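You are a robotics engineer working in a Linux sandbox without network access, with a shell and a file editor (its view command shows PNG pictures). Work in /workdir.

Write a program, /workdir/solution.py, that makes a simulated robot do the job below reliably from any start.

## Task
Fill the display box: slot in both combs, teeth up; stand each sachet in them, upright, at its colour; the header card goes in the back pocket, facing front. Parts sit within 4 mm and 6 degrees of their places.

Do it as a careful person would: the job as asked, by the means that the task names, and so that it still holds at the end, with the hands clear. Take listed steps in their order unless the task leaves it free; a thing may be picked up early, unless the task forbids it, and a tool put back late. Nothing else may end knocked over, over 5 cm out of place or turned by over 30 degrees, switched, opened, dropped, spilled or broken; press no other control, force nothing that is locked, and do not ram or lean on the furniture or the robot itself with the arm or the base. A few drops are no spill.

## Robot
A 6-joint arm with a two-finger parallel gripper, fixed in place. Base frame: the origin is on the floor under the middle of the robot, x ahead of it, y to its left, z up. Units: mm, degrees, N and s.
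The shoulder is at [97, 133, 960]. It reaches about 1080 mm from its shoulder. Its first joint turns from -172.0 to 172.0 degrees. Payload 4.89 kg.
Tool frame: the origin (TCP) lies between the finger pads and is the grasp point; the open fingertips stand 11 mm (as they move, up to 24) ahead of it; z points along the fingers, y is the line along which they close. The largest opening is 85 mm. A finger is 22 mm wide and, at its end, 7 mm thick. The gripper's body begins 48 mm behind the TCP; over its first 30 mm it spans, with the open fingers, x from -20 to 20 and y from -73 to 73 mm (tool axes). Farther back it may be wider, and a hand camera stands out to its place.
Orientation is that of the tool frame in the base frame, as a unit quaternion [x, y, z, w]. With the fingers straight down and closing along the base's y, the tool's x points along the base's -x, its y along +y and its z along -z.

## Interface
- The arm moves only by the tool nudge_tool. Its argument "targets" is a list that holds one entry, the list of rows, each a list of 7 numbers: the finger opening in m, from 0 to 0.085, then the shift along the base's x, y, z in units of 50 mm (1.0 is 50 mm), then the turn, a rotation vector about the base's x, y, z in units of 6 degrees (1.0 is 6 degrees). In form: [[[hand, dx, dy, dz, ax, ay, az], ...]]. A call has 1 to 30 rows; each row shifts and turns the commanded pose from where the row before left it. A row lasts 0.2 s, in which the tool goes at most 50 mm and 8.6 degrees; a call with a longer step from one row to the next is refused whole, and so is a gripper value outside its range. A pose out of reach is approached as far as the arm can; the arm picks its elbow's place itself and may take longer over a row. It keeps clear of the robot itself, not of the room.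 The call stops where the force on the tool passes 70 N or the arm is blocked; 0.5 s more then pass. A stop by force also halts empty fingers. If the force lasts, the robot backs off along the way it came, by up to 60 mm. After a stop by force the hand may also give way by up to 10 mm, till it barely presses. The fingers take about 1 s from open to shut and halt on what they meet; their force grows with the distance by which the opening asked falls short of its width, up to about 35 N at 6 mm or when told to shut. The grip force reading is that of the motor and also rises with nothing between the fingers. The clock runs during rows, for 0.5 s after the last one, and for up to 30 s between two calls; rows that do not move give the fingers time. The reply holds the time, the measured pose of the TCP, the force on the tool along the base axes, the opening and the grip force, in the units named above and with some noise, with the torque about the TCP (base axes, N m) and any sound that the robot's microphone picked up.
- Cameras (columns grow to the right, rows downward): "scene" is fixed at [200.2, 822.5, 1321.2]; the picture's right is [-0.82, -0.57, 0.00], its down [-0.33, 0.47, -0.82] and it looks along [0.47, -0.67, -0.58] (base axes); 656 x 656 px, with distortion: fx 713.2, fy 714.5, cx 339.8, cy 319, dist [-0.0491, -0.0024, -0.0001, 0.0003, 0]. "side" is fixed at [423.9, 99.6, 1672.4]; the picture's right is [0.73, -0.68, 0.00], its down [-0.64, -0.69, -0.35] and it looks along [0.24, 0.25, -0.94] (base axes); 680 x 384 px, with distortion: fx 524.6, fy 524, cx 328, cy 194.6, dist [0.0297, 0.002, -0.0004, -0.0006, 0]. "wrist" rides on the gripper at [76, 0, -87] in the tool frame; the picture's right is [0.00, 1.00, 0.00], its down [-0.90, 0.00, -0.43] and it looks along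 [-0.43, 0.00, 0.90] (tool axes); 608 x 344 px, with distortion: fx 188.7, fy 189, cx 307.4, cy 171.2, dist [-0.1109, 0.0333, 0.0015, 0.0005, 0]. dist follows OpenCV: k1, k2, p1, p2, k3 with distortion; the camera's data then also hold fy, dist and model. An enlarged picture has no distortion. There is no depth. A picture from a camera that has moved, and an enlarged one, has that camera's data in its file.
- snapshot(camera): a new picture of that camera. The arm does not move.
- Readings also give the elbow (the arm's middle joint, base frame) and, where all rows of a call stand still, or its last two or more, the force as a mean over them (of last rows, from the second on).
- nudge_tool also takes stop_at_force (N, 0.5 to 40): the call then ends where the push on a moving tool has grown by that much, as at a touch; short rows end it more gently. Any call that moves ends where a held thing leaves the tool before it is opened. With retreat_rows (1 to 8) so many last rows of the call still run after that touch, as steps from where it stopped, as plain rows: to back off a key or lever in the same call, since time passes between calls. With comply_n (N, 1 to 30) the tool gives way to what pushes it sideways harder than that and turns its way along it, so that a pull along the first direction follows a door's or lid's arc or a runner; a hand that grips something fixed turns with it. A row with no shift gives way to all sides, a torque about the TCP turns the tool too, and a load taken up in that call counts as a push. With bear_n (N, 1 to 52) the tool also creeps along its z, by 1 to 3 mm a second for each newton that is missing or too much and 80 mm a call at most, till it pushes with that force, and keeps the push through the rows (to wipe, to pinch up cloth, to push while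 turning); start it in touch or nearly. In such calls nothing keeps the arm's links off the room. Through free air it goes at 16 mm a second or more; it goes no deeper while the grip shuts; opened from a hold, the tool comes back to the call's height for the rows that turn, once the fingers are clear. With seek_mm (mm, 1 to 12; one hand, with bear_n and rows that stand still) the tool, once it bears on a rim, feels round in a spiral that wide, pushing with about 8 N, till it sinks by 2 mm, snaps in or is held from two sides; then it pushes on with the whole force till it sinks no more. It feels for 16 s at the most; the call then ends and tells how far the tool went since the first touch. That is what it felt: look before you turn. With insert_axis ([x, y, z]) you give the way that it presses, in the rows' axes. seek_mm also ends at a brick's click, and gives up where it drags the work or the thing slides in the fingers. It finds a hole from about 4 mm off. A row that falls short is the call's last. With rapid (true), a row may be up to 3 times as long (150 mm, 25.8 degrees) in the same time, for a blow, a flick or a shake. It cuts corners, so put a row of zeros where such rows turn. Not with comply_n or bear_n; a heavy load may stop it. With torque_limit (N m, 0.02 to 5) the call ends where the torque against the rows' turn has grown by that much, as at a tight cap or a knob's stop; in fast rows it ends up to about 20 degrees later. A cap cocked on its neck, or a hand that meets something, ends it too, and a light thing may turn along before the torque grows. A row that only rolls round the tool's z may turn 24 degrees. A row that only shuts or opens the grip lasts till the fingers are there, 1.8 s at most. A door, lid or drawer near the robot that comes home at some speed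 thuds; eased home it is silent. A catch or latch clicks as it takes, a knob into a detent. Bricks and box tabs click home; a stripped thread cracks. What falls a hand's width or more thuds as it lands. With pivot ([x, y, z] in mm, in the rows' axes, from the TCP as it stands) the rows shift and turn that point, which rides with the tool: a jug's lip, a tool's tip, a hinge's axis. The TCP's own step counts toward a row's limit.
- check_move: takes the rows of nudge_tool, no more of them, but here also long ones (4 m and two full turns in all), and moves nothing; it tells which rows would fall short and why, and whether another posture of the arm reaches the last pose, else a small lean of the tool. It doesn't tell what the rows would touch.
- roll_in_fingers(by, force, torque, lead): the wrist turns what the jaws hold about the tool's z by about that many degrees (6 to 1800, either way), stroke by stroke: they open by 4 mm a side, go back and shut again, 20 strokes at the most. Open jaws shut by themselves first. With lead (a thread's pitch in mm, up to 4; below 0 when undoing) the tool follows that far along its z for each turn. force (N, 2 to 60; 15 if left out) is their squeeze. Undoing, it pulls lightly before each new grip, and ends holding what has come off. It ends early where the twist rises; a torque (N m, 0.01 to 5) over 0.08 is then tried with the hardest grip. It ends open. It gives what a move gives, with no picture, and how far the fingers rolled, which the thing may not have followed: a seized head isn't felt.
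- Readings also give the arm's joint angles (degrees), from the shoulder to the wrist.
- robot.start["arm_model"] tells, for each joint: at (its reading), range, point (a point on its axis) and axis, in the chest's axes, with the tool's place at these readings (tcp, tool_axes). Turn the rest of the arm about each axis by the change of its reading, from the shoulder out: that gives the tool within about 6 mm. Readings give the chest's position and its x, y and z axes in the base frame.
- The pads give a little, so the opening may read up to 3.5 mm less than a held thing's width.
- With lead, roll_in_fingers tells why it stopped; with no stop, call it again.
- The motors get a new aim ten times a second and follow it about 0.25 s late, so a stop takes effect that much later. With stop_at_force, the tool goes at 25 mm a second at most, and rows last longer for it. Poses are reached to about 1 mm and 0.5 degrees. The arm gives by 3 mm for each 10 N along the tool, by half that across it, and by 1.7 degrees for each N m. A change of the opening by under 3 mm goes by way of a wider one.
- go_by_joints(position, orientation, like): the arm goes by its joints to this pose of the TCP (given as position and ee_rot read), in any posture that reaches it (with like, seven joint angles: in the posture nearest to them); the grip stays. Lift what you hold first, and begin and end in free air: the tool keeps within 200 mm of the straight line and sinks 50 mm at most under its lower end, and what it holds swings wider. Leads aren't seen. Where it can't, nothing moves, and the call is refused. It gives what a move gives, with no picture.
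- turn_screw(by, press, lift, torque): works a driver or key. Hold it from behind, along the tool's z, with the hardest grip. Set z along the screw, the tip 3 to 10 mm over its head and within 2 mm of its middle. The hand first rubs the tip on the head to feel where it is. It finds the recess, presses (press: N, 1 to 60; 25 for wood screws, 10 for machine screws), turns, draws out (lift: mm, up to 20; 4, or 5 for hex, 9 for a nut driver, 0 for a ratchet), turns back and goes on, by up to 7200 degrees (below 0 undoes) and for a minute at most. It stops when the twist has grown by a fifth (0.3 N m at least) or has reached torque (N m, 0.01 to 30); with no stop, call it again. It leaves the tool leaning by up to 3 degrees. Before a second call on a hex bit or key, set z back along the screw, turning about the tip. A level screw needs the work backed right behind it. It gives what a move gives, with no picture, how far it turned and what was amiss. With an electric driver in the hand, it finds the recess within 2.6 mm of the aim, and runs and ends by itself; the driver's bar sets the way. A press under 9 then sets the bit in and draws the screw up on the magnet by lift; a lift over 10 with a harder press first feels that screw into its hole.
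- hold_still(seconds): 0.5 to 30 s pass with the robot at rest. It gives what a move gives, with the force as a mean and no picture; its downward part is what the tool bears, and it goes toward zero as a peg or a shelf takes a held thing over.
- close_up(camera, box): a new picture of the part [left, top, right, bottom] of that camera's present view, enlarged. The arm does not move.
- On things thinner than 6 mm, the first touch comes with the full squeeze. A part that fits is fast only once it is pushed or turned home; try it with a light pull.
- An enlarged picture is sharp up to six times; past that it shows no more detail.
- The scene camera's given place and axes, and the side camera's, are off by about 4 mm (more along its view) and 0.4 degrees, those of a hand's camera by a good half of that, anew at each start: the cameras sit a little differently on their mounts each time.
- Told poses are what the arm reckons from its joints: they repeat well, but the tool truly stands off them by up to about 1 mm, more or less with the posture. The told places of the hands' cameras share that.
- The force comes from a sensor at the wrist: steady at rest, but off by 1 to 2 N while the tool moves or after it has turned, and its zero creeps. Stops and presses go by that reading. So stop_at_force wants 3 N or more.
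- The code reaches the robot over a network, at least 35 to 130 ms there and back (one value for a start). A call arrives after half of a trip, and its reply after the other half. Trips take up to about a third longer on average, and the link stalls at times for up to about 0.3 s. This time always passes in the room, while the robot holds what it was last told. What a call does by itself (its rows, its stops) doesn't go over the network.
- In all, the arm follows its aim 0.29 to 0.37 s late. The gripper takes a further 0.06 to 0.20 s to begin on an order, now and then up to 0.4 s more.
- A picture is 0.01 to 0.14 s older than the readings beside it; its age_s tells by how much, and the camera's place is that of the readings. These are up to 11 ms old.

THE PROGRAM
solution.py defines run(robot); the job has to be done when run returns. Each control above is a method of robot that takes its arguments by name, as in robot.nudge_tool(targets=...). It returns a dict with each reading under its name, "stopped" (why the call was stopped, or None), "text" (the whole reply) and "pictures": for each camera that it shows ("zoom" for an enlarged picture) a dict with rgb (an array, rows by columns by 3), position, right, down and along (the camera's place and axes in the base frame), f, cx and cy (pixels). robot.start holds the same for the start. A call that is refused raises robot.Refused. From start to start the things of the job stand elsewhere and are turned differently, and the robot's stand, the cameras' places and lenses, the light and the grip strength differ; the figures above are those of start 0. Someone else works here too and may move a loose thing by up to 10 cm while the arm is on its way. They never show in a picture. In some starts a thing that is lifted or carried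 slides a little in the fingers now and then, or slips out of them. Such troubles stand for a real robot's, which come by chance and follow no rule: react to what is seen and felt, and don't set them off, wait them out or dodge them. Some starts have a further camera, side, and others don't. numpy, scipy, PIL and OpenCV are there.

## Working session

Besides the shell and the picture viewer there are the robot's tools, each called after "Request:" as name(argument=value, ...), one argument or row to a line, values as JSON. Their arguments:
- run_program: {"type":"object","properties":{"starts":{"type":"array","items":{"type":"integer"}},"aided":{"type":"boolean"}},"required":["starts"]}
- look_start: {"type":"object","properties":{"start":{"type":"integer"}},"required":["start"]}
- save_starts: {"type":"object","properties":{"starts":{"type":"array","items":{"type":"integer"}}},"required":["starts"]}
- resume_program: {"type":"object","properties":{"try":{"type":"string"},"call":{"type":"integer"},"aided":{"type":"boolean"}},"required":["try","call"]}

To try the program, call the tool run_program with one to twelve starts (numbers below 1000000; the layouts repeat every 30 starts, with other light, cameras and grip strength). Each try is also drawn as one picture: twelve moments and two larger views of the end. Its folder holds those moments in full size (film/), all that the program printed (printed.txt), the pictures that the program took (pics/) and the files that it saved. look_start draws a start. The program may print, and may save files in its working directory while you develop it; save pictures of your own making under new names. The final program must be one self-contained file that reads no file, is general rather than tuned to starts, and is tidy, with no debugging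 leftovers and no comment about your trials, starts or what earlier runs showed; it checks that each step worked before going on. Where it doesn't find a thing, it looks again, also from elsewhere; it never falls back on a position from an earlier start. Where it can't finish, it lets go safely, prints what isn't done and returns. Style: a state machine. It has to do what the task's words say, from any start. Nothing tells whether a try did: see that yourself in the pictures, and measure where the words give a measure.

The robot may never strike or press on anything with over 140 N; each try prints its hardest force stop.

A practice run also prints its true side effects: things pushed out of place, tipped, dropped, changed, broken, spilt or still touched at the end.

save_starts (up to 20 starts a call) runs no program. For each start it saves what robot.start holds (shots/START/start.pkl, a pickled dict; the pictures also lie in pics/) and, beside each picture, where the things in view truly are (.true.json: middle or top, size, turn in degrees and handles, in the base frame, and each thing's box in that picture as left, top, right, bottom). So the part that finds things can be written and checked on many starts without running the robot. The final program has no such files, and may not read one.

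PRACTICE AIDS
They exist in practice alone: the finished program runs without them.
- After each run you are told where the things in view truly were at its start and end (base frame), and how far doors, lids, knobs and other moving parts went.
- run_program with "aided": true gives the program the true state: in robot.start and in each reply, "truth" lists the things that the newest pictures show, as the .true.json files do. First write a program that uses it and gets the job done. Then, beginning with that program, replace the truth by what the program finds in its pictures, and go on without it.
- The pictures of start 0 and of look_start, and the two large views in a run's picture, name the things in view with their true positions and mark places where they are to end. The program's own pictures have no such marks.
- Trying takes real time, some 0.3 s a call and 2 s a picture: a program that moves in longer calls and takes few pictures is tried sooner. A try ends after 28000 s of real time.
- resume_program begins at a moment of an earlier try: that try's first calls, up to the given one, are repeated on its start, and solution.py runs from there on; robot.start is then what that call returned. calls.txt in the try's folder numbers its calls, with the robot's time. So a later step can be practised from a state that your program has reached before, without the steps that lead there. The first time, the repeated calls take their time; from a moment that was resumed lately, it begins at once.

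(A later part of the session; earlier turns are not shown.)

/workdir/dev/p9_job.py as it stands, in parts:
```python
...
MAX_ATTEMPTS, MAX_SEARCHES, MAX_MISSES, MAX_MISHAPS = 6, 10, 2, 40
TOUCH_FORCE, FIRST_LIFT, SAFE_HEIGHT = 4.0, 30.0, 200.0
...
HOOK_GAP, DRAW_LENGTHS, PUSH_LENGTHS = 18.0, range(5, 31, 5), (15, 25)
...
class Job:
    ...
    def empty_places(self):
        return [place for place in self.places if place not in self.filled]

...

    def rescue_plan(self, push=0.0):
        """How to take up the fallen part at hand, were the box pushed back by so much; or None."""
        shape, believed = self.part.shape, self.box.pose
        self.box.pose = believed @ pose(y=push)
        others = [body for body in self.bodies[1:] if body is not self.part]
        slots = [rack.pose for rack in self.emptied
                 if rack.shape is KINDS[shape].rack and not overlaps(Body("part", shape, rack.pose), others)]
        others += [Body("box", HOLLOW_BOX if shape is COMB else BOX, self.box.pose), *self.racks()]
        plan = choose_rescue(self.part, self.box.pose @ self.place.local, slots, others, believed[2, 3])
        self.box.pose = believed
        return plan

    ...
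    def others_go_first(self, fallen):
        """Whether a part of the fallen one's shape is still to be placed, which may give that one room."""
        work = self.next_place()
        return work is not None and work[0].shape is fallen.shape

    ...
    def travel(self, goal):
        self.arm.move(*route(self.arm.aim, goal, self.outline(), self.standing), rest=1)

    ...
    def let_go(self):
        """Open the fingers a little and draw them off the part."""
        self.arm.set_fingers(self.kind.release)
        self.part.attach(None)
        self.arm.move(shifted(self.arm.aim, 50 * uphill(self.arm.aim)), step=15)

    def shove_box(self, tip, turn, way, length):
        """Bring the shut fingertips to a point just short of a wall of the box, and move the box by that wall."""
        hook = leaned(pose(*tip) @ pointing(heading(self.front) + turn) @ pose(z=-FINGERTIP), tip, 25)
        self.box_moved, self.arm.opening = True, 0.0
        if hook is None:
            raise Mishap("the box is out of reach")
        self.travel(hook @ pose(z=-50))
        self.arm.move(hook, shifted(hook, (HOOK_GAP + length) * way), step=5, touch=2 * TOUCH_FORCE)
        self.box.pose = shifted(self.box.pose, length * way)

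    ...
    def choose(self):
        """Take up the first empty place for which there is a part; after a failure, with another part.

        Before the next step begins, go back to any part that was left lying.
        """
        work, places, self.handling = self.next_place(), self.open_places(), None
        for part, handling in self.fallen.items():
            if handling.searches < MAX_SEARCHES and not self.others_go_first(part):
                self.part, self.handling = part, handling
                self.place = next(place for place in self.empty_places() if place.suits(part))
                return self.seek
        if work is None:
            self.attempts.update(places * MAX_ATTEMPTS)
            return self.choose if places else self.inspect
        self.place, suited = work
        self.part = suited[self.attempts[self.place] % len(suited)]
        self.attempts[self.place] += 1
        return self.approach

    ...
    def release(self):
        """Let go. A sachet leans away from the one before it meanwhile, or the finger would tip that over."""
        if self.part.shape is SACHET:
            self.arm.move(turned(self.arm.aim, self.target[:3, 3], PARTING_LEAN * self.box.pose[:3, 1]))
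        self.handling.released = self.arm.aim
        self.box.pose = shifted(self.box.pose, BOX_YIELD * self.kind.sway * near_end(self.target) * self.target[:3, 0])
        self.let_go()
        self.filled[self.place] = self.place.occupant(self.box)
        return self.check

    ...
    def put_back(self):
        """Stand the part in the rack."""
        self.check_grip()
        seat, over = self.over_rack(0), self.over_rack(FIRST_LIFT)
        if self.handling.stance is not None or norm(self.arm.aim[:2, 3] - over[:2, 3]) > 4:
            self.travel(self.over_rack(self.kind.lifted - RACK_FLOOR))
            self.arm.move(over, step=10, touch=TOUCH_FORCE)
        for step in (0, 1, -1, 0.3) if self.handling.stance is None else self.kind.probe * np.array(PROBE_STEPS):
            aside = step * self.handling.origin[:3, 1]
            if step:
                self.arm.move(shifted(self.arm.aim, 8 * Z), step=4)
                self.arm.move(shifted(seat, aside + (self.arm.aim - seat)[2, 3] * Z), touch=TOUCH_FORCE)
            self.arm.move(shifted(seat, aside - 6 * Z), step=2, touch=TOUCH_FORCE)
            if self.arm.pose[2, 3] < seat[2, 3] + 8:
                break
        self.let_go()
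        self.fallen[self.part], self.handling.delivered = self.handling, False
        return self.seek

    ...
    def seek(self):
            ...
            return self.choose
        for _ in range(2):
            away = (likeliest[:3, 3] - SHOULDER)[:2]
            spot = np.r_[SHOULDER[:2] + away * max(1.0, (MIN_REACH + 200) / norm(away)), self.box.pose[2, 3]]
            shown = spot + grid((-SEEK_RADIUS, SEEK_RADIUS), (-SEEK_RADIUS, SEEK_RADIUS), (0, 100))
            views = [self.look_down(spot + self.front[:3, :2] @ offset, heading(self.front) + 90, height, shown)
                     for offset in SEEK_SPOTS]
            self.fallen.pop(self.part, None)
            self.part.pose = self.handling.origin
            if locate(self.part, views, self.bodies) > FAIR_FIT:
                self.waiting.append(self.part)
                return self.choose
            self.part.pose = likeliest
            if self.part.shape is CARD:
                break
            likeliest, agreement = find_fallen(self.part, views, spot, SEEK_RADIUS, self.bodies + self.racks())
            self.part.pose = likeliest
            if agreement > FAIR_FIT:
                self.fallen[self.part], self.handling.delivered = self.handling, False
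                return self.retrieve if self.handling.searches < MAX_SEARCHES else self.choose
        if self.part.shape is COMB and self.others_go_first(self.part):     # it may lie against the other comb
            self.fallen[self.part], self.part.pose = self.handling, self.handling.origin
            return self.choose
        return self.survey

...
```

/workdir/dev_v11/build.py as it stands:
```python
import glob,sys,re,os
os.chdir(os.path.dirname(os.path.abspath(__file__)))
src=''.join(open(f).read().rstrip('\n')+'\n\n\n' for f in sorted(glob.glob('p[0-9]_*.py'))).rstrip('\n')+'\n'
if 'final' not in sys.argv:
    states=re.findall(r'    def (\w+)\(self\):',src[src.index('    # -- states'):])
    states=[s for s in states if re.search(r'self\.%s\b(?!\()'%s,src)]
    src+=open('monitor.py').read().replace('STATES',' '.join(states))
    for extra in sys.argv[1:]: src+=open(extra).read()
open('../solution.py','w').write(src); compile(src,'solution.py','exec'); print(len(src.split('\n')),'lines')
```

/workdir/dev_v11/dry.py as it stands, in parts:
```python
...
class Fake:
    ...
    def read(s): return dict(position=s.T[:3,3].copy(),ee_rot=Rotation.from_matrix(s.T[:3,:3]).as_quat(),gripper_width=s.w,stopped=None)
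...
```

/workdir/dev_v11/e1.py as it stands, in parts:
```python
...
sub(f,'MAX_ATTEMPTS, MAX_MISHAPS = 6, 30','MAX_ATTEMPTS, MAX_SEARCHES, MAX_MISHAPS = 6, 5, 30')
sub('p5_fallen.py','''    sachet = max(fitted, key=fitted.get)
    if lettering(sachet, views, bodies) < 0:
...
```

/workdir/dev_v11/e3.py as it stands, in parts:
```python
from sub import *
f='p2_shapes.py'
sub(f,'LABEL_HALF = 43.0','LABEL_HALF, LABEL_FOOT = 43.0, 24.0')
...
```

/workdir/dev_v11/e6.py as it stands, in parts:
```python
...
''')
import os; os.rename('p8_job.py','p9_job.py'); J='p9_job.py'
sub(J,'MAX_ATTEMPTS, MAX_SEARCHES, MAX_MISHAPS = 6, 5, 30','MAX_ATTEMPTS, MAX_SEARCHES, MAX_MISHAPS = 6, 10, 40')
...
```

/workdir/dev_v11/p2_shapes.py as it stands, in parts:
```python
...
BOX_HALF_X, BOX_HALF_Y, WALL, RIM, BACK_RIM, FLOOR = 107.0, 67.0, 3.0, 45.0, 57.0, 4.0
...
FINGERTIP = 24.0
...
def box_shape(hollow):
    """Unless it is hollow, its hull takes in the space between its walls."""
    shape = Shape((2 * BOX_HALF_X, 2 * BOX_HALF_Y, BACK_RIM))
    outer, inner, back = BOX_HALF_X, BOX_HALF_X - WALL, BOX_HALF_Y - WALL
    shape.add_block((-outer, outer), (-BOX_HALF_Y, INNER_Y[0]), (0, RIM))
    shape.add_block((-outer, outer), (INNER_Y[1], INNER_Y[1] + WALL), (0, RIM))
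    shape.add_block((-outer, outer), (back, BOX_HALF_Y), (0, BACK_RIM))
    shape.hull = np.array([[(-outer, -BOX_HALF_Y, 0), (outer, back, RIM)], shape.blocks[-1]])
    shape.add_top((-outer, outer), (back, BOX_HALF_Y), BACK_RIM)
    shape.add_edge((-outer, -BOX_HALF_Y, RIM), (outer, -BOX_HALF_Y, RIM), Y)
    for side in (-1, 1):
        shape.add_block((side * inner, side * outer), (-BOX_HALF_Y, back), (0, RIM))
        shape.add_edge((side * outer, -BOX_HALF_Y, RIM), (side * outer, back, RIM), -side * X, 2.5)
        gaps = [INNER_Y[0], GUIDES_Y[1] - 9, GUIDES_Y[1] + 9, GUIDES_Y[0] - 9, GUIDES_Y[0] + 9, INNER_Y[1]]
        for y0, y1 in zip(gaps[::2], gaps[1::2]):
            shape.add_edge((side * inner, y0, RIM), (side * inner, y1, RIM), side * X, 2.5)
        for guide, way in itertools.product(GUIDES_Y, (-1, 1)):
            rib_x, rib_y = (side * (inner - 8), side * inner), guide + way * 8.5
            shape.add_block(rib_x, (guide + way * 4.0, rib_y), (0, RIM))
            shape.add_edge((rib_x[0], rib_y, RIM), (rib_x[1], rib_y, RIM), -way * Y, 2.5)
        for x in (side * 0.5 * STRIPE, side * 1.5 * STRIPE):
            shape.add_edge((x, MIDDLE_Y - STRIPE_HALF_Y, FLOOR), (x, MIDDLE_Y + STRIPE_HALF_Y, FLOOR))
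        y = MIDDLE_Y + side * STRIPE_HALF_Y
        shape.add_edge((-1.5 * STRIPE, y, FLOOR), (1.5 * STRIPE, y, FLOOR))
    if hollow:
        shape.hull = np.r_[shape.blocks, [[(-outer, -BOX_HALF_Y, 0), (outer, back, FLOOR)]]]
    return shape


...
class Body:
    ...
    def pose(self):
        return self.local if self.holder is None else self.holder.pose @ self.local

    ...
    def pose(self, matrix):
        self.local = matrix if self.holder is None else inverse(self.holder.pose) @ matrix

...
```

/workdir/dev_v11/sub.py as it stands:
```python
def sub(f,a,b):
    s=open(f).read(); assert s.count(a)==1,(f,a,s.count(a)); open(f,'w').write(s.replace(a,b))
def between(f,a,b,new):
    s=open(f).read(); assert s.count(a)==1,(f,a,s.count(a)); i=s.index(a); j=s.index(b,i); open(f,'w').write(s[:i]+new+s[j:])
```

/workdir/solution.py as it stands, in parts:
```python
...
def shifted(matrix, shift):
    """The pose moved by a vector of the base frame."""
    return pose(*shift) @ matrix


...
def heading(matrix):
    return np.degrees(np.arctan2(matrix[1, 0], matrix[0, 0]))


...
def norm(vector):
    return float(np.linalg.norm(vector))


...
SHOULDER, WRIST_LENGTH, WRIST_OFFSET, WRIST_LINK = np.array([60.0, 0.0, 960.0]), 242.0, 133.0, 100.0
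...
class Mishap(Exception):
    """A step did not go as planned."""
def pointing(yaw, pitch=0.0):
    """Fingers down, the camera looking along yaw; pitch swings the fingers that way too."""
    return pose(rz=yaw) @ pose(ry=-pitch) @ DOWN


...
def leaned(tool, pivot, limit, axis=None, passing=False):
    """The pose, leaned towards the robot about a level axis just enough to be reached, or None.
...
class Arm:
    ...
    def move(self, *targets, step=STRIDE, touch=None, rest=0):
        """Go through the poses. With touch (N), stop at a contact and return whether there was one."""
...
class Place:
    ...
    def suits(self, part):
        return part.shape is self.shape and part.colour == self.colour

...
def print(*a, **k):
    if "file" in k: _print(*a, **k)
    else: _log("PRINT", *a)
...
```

```bash
cd /workdir; awk '/PRINT carry: the held/{f=1} f' runs/044_start22/log.txt | grep -E "fit comb|PRINT|STATE" | cut -c1-150 | head -40; echo; awk '/STATE push_box/{f=1} f' runs/044_start20/log.txt | cut -c1-260 | head -12; awk '/STATE retrieve/{n++} n==2' runs/044_start20/log.txt | cut -c1-230 | head -8
```

```text
PRINT carry: the held thing left the tool
STATE recover comb | front comb cpu 27
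STATE seek comb | front comb cpu 27
  fit comb v4 agree 0.09 colour 0.00 moved [ 5.6 -0.9 -0.9  0.4  0.  -0. ] err [-30.   75.4 -20.4] yaw -14.0 tilt 16/0.2
  fit comb v4 agree 0.12 colour 0.00 moved [-5.5  3.8 -0.5  0.6 -0.   0. ] err [-47.1  72.  -20. ] yaw -14.0 tilt 16/0.4
  fit comb v4 agree 0.12 colour 0.00 moved [ 4.4 -1.  -1.7  0.4  0.   0.4] err [-36.7  75.5 -21.2] yaw -13.6 tilt 16/0.2
  fit comb v4 agree 0.07 colour 0.00 moved [ 6.2 -4.1 -0.9 -0.   0.  -0.1] err [-35.5  80.3 -20.4] yaw -14.1 tilt 16/0.2
  fit comb v4 agree 0.12 colour 0.00 moved [-6.7  3.9  0.2  0.9 -0.  -0. ] err [-36.3  71.9 -19.3] yaw -14.0 tilt 16/0.7
  fit comb v4 agree 0.10 colour 0.00 moved [ 5.5 -0.9 -1.4  0.5  0.   0.1] err [-23.9  75.4 -20.9] yaw -13.9 tilt 16/0.3
  fit comb v4 agree 0.12 colour 0.00 moved [ 5.6 -4.  -0.4  0.  -0.   0.1] err [-23.8  80.5 -20. ] yaw -13.9 tilt 16/0.2
  fit comb v4 agree 0.20 colour 0.00 moved [ 4.  11.3 16.7 10.6 -0.3 -0.1] err [ 2.5 -2.3 72.3] yaw -177.3 tilt 16/10.6
  fit comb v4 agree 0.20 colour 0.00 moved [ -5.5  10.3 -22.9   1.7   0.3  -1.1] err [-6.9 -0.4 32.1] yaw -178.3 tilt 16/3.3
  fit comb v4 agree 0.18 colour 0.00 moved [  9.5  -8.7  20.4 -10.1   0.1  -0.2] err [  8.2 -18.3  75.6] yaw -177.4 tilt 16/5.1
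  fit comb v4 agree 0.22 colour 0.00 moved [ -1.2  -4.5 -16.7   0.1   0.1  -0.4] err [ -1.2 -25.2  18.7] yaw 179.9 tilt 0/89.6
  fit comb v4 agree 0.51 colour 0.00 moved [ 0.5 17.4 -6.5 30.1 -0.9 -0.6] err [ -0.1 -12.7   2. ] yaw -179.8 tilt 0/29.9
  fit comb v4 agree 0.57 colour 0.00 moved [-0.4  0.   1.9  0.1  0.3 -0.1] err [-21.7 -11.8   3.3] yaw -180.0 tilt 0/29.8
  fit comb v4 agree 0.58 colour 0.00 moved [-0.7  0.1  1.3  0.2  0.7  0. ] err [ -0.5 -12.    3.2] yaw 179.9 tilt 0/29.8
  fit comb v4 agree 0.53 colour 0.00 moved [-0.6  0.1  0.8  0.1  0.6  0.1] err [ 21.  -12.2   3.1] yaw 180.0 tilt 0/29.8
  fit comb v4 agree 0.58 colour 0.00 moved [-0.3 -0.1 -9.7  0.2 -0.3 -0.3] err [ -0.5 -12.    3.2] yaw 179.8 tilt 0/29.8
  fit comb v4 agree 0.57 colour 0.00 moved [ 0.3 -0.   0.3 -0.  -0.4 -0.1] err [-21.8 -11.8   3.4] yaw 180.0 tilt 0/29.8
  fit comb v4 agree 0.58 colour 0.00 moved [-0.   0.   0.1  0.   0.1  0. ] err [ -0.5 -11.9   3.3] yaw 179.8 tilt 0/29.8
  fit comb v4 agree 0.54 colour 0.00 moved [ 0.1 -0.  -0.2 -0.  -0.1  0.1] err [ 20.9 -12.1   3.2] yaw 180.0 tilt 0/29.8
  fit comb v4 agree 0.82 colour 0.00 moved [ -0.5   4.3 -10.4   0.4  -0.2  -0.1] err [-0.7 -1.4  0.7] yaw 179.9 tilt 0/0.4
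  fit comb v4 agree 0.74 colour 0.00 moved [ 0.   0.  -0.1  0.1 -0.1 -0.1] err [-22.1  -1.4   0.6] yaw 179.8 tilt 0/0.5
  fit comb v4 agree 0.82 colour 0.00 moved [-0.1 -0.   0.   0.   0.  -0. ] err [-0.8 -1.4  0.7] yaw 179.8 tilt 0/0.5
  fit comb v4 agree 0.74 colour 0.00 moved [-0.2 -0.1 -0.1  0.1  0.  -0. ] err [20.5 -1.5  0.7] yaw 179.9 tilt 0/0.5
  fit comb v4 agree 0.32 colour 0.00 moved [ -1.6 -14.8  -9.1 -16.2   0.4  -1. ] err [-1.5 -6.8 -1.6] yaw 179.2 tilt 0/13.7
  fit comb v4 agree 0.12 colour 0.00 moved [-1.5 -2.  21.8 -0.3  1.1  0.4] err [ -1.7 -22.7  21.9] yaw -178.9 tilt 0/59.7
  fit comb v4 agree 0.33 colour 0.00 moved [  0.6 -22.5  17.6 -13.4  -0.7  -1.8] err [  0.6 -19.4  -3.5] yaw 179.1 tilt 0/76.5
  fit comb v4 agree 0.22 colour 0.00 moved [ -0.7   2.  -18.7   2.7   0.2   0.1] err [ 63.  -25.5  17.1] yaw 179.8 tilt 0/87.3
  fit comb v4 agree 0.24 colour 0.00 moved [  1.5  18.8 -15.4  24.   -2.7  -1.9] err [ 63.7 -17.3  -0.9] yaw -179.3 tilt 0/35.9
  fit comb v4 agree 0.44 colour 0.00 moved [  0.4   0.5 -13.5   0.3  -0.1  -0.1] err [ 63.8 -12.    3.6] yaw 180.0 tilt 0/29.7
  fit comb v4 agree 0.51 colour 0.00 moved [ 0.1 -0.1 -0.2 -0.1 -0.3 -0.1] err [ 42.4 -12.2   3.4] yaw -180.0 tilt 0/29.8
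  fit comb v4 agree 0.42 colour 0.00 moved [ 0.1 -0.  -0.2 -0.  -0.2 -0. ] err [ 63.8 -12.2   3.4] yaw -179.9 tilt 0/29.7
  fit comb v4 agree 0.38 colour 0.00 moved [-0.1 -0.2 -0.3 -0.3  0.2  0.1] err [ 85.2 -12.1   3.4] yaw 180.0 tilt 0/30.0
  fit comb v4 agree 0.58 colour 0.00 moved [ -0.    2.4 -14.3  -0.1  -0.1   0.2] err [63.4 -1.8  0.8] yaw -179.8 tilt 0/0.1
  fit comb v4 agree 0.64 colour 0.00 moved [ 0.   0.2  0.   0.5 -0.1 -0.2] err [42.  -1.6  0.8] yaw 180.0 tilt 0/0.3
  fit comb v4 agree 0.56 colour 0.00 moved [ 0.  -0.  -0.1  0.1  0.  -0.1] err [63.4 -1.8  0.7] yaw -179.9 tilt 0/0.0
  fit comb v4 agree 0.55 colour 0.00 moved [-0.  -0.1 -0.2 -0.1  0.2  0.1] err [84.8 -2.   0.6] yaw -179.7 tilt 0/0.2
  fit comb v4 agree 0.25 colour 0.00 moved [ 0.3  2.7  7.4 13.4  0.1  0. ] err [63.8 -7.9 20.3] yaw -179.9 tilt 0/43.4

STATE push_box comb | front comb cpu 53
  grip (array([  0.,   0., 125.]), array([180.,  35.,   0.]), 0)
PRINT rescue open 10 at [-0.  0. 52.] tilt 9 direct cpu 12
    #75 t159 n5 d[ 11.6   8.1 -97.8] -> [886.6, 363.1, 843.9] F[0.0, -0.1, 1.5] T[0.07, 0.1, 0.03] w0.0 q7 -28 
      miss [-0.1 -0.2 -0.1] [0.3, -0.13, 0.2]
    #76 t163 n18 d[ 23.8  22.8 -50. ] -> [902.3, 379.3, 794.5] F[0.3, 0.3, 0.1] T[-0.07, 0.02, -0.01] w0.0 q7 -28 out of reach, approached as far as the arm can: row 17 (row 17: joint 3 at its end (1 is at the shoulder); sho
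PRINT push_box: the arm fell short of its aim
STATE recover comb | front comb cpu 66
    #77 t165 n3 d[0. 0. 0.] -> [902.4, 379.2, 794.6] F[-0.1, 0.4, 0.2] T[-0.08, -0.03, -0.02] w5.9 q7 -28 
    #78 t168 n9 d[-14.7  -6.7 125.6] -> [887.9, 373.2, 920.5] F[-0.6, 0.6, 0.1] T[-0.11, -0.09, 0.0] w5.9 q7 -28 
      miss [-0.6  0.3 -0.3] [0.1, -0.05, -0.04]
STATE seek comb | front comb cpu 67
STATE retrieve comb | front comb cpu 72
PRINT rescue open 22 at [-0.  0. 52.] tilt 0 direct cpu 13
    #94 t204 n17 d[-47.8 -46.1 -78.3] -> [806.8, 288.4, 862.6] F[-0.1, 0.4, 2.1] T[-0.05, 0.07, 0.03] w22.3 q7 -124 
      miss [ 0.   0.3 -0.2] [0.01, -0.21, -0.15]
    #95 t208 n11 d[  0.    0.1 -90.1] -> [807.3, 288.6, 788.7] F[-0.9, -0.5, 1.9] T[-0.02, -0.04, -0.04] w22.0 q7 -124 stopped in row 11: the force on the tool changed by as much as was asked; the commanded pose now lies on the r
PRINT retrieve: the fingers met something at the comb
STATE recover comb | front comb cpu 85
    #96 t211 n9 d[  0.   0. 132.] -> [806.5, 288.4, 920.7] F[0.2, 0.3, -0.1] T[-0.03, 0.01, -0.04] w22.3 q7 -124 
```

```bash
cd /workdir/dev; python3 - <<'E'
from sub import *
between('p9_job.py','''        hook = leaned(pose(*tip) @ pointing(heading(self.front) + turn)''','''        self.box.pose = shifted(self.box.pose, length * way)''','''        ends = (tip, tip + (HOOK_GAP + length) * way)
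        far = max(ends, key=lambda end: norm(end - SHOULDER))
        hook = leaned(pose(*far) @ pointing(heading(self.front) + turn) @ pose(z=-FINGERTIP), far, 25)
        self.box_moved, self.arm.opening = True, 0.0
        if hook is None:
            raise Mishap("the box is out of reach")
        first, last = (shifted(hook, end - far) for end in ends)
        self.travel(first @ pose(z=-50))
        self.arm.move(first, last, step=5, touch=2 * TOUCH_FORCE)
''')
sub('p2_shapes.py','''np.r_[shape.blocks, [[(-outer, -BOX_HALF_Y, 0), (outer, back, FLOOR)]]]''','''np.r_[shape.blocks + [-X - Y, X + Y], [[(-outer, -BOX_HALF_Y, 0), (outer, back, FLOOR)]]]''')
sub('p2_shapes.py','''"""Unless it is hollow, its hull takes in the space between its walls."""''','''"""Its hull takes in the space between its walls; if it is hollow, just a little of it."""''')
E
python3 build.py final; cd ..; python3 -m pyflakes solution.py 2>&1 | head; python3 - <<'E'
import ast,re,collections
s=open('/workdir/solution.py').read(); t=ast.parse(s)
names=collections.Counter(re.findall(r'[A-Za-z_]\w*',s))
defs=[n.name for n in ast.walk(t) if isinstance(n,(ast.FunctionDef,ast.ClassDef))]
consts=[n.id for n in ast.walk(t) if isinstance(n,ast.Name) and isinstance(n.ctx,ast.Store)]
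print('once:',sorted({d for d in defs+consts if names[d]<2}))
print('longest',max(map(len,s.splitlines())),'lines',len(s.splitlines()))
print([l.strip() for l in s.splitlines() if re.search(r'\b(start \d|trial|debug|truth|TODO|open\()',l)])
E
grep -n "#" solution.py | cut -c1-170; cat dev/finals.py
```

```text
1898 lines
python3.13: No module named pyflakes
once: []
longest 130 lines 1897
['"""Poses of the label that the votes favour: unlike ones among random trials, each bettered by trials round it."""']
17:# ---------------------------------------------------------------- poses
69:# ---------------------------------------------------------------- shapes of the things
70:# Each shape has its origin in the middle of its foot, x along its long side and z up.
71:# The box's y points to its back; the card's print faces -y.
95:        self.play = play            # how far it may lean out of its believed place
287:# ---------------------------------------------------------------- measuring in pictures
500:# ---------------------------------------------------------------- finding by colour
501:# A pattern lists (colour, weight, points): where a thing shows that colour, and, with a
502:# weight below zero, where round it the colour has to end.
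700:# ---------------------------------------------------------------- finding a part that has fallen
701:# For a sachet, the views vote, cell by cell of the space, for colour that no known thing explains, and a plate
702:# of the label's size is fitted to the votes. A comb shows as a row of teeth. Either is then fitted to its edges.
705:CLEAR_EDGES = 0.85          # the share of a comb's fine edges that a picture can show
706:AS_BELIEVED = {SACHET: 0.1, COMB: 0.25}     # the credit for being where it was left
818:# ---------------------------------------------------------------- the arm
902:        self.aim = self.pose        # the commanded pose, which the measured one scatters round
992:# ---------------------------------------------------------------- how each part is handled
997:    width: float                # between the shut fingers
998:    opening: float              # of the fingers as they come down round it
999:    release: float              # and as they leave it
1000:    holds: tuple                # where along it the fingers may take it
1001:    depths: tuple               # of the grasp point under its top, with the hand upright and at full pitch
1002:    max_pitch: float            # of the hand, within the part's plane
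1003:    side_step: float            # of the camera, to see its face
1004:    lifted: float               # clear of its rack and its neighbours
1005:    high: float                 # clear of all that is in the box before it
1006:    hover: float                # just over the mouth of its slot
1009:    search: tuple               # the step aside after it has caught on the mouth
1011:    tilt: float = 0.0           # within its plane, if it goes in by one corner
1012:    sway: float = 0.0           # of that corner, to either side of its place
1013:    max_lean: float = 0.0       # out of its plane, which its rack and its slot leave room for
1014:    feel: float = 0.0           # how far the fingers feel on past the grasp, for what it lies on
1015:    probe: float = 1.0          # the step aside as it feels for the slot of a rack after a fall
1144:# ---------------------------------------------------------------- taking up a part that has fallen
1145:# One that stands or leans is pinched by its faces. A comb then goes straight to its place if that grip
1146:# allows it; else the part is stood upright in an empty slot of a rack.
1147:# One that lies flat is first spanned by its long edges and stood in such a slot on its end.
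1230:# ---------------------------------------------------------------- the job
1244:SHIFT_LIMIT, ANGLE_LIMIT = 4.0 + 1.5, 6.0 + 2.0     # what the task allows, and the scatter of a measurement
1259:    grip: np.ndarray                # the tool's planned pose in the part's frame
1260:    turn: float                     # of the part in its place
1261:    origin: np.ndarray = None       # the part's pose in its rack
1262:    stance: np.ndarray = None       # from that to the pose in which it is stood there after a fall
1263:    grasped: np.ndarray = None      # the part's pose in the tool's frame as the fingers shut
1264:    width: float = None             # between the fingers then
1265:    released: np.ndarray = None     # the tool's pose as it let go in the box
1271:    misses: int = 0                 # of the fingers at it since it fell
1280:        self.waiting, self.filled = [], {}      # the parts in the racks, and the part in each place
1281:        self.fallen = {}                        # the parts that lie about, each with its handling
1282:        self.emptied = []                       # the blocks of rack that parts were taken from
1300:    # -- what is known
1400:    # -- moving and looking
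1497:    # -- the part in the hand
1580:    # -- states
1842:        if self.part.shape is COMB and self.others_go_first(self.part):     # it may lie against the other comb
import re,glob,sys,numpy as np
rows=[]
for a in sys.argv[1:]:
  for f in glob.glob('/workdir/runs/%s_*/log.txt'%a):
    for l in open(f):
        m=re.match(r'  final (.*) \[(.*)\] tilt (\S+) yaw (\S+)',l)
        if m: rows.append((f[14:-8],m.group(1),np.array(m.group(2).split(),float),float(m.group(3)),float(m.group(4))))
for kind in ('comb','sachet','card'):
    R=[r for r in rows if kind in r[1] and np.linalg.norm(r[2])<12]
    E=np.array([r[2] for r in R]); T=np.array([r[3] for r in R])
    print(kind,len(R),'mean',E.mean(0).round(2),'sd',E.std(0).round(2),'max',np.abs(E).max(0),'tilt hist',np.bincount(T.astype(int)))
    for r in sorted(R,key=lambda r:-np.linalg.norm(r[2]))[:(8 if kind=='sachet' else 3)]: print('    ',r[0],r[1],r[2],round(np.linalg.norm(r[2]),1),r[3],r[4])
```

```bash
cd /workdir/dev; python3 - <<'E'
from sub import *
sub('p5_fallen.py','unlike ones among random trials, each bettered by trials round it.','unlike ones among random samples, each bettered by samples round it.')
sub('p9_job.py','''            if handling.searches < MAX_SEARCHES and not self.others_go_first(part):
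                self.part, self.handling = part, handling
                self.place = next(place for place in self.empty_places() if place.suits(part))
                return self.seek
''','''            vacant = [place for place in self.empty_places() if place.suits(part)]
            if vacant and handling.searches < MAX_SEARCHES and not self.others_go_first(part):
                self.part, self.handling, self.place = part, handling, vacant[0]
                return self.seek
''')
sub('p9_job.py','''        self.let_go()
        self.fallen[self.part], self.handling.delivered = self.handling, False
''','''        self.let_go()
        self.note_fallen()
''')
sub('p9_job.py','''                self.fallen[self.part], self.handling.delivered = self.handling, False
''','''                self.note_fallen()
''')
sub('p9_job.py','''            self.fallen[self.part], self.part.pose = self.handling, self.handling.origin
''','''            self.part.pose = self.handling.origin
            self.note_fallen()
''')
sub('p9_job.py','''    def rescue_plan(self, push=0.0):''','''    def note_fallen(self):
        self.fallen[self.part], self.handling.delivered = self.handling, False

    def rescue_plan(self, push=0.0):''')
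E
python3 build.py final; cd ..; python3 -c "import solution" && cp solution.py final_v3.py; rm -rf dev_v11 __pycache__; cp -r dev dev_v11
```

```text
1902 lines
```

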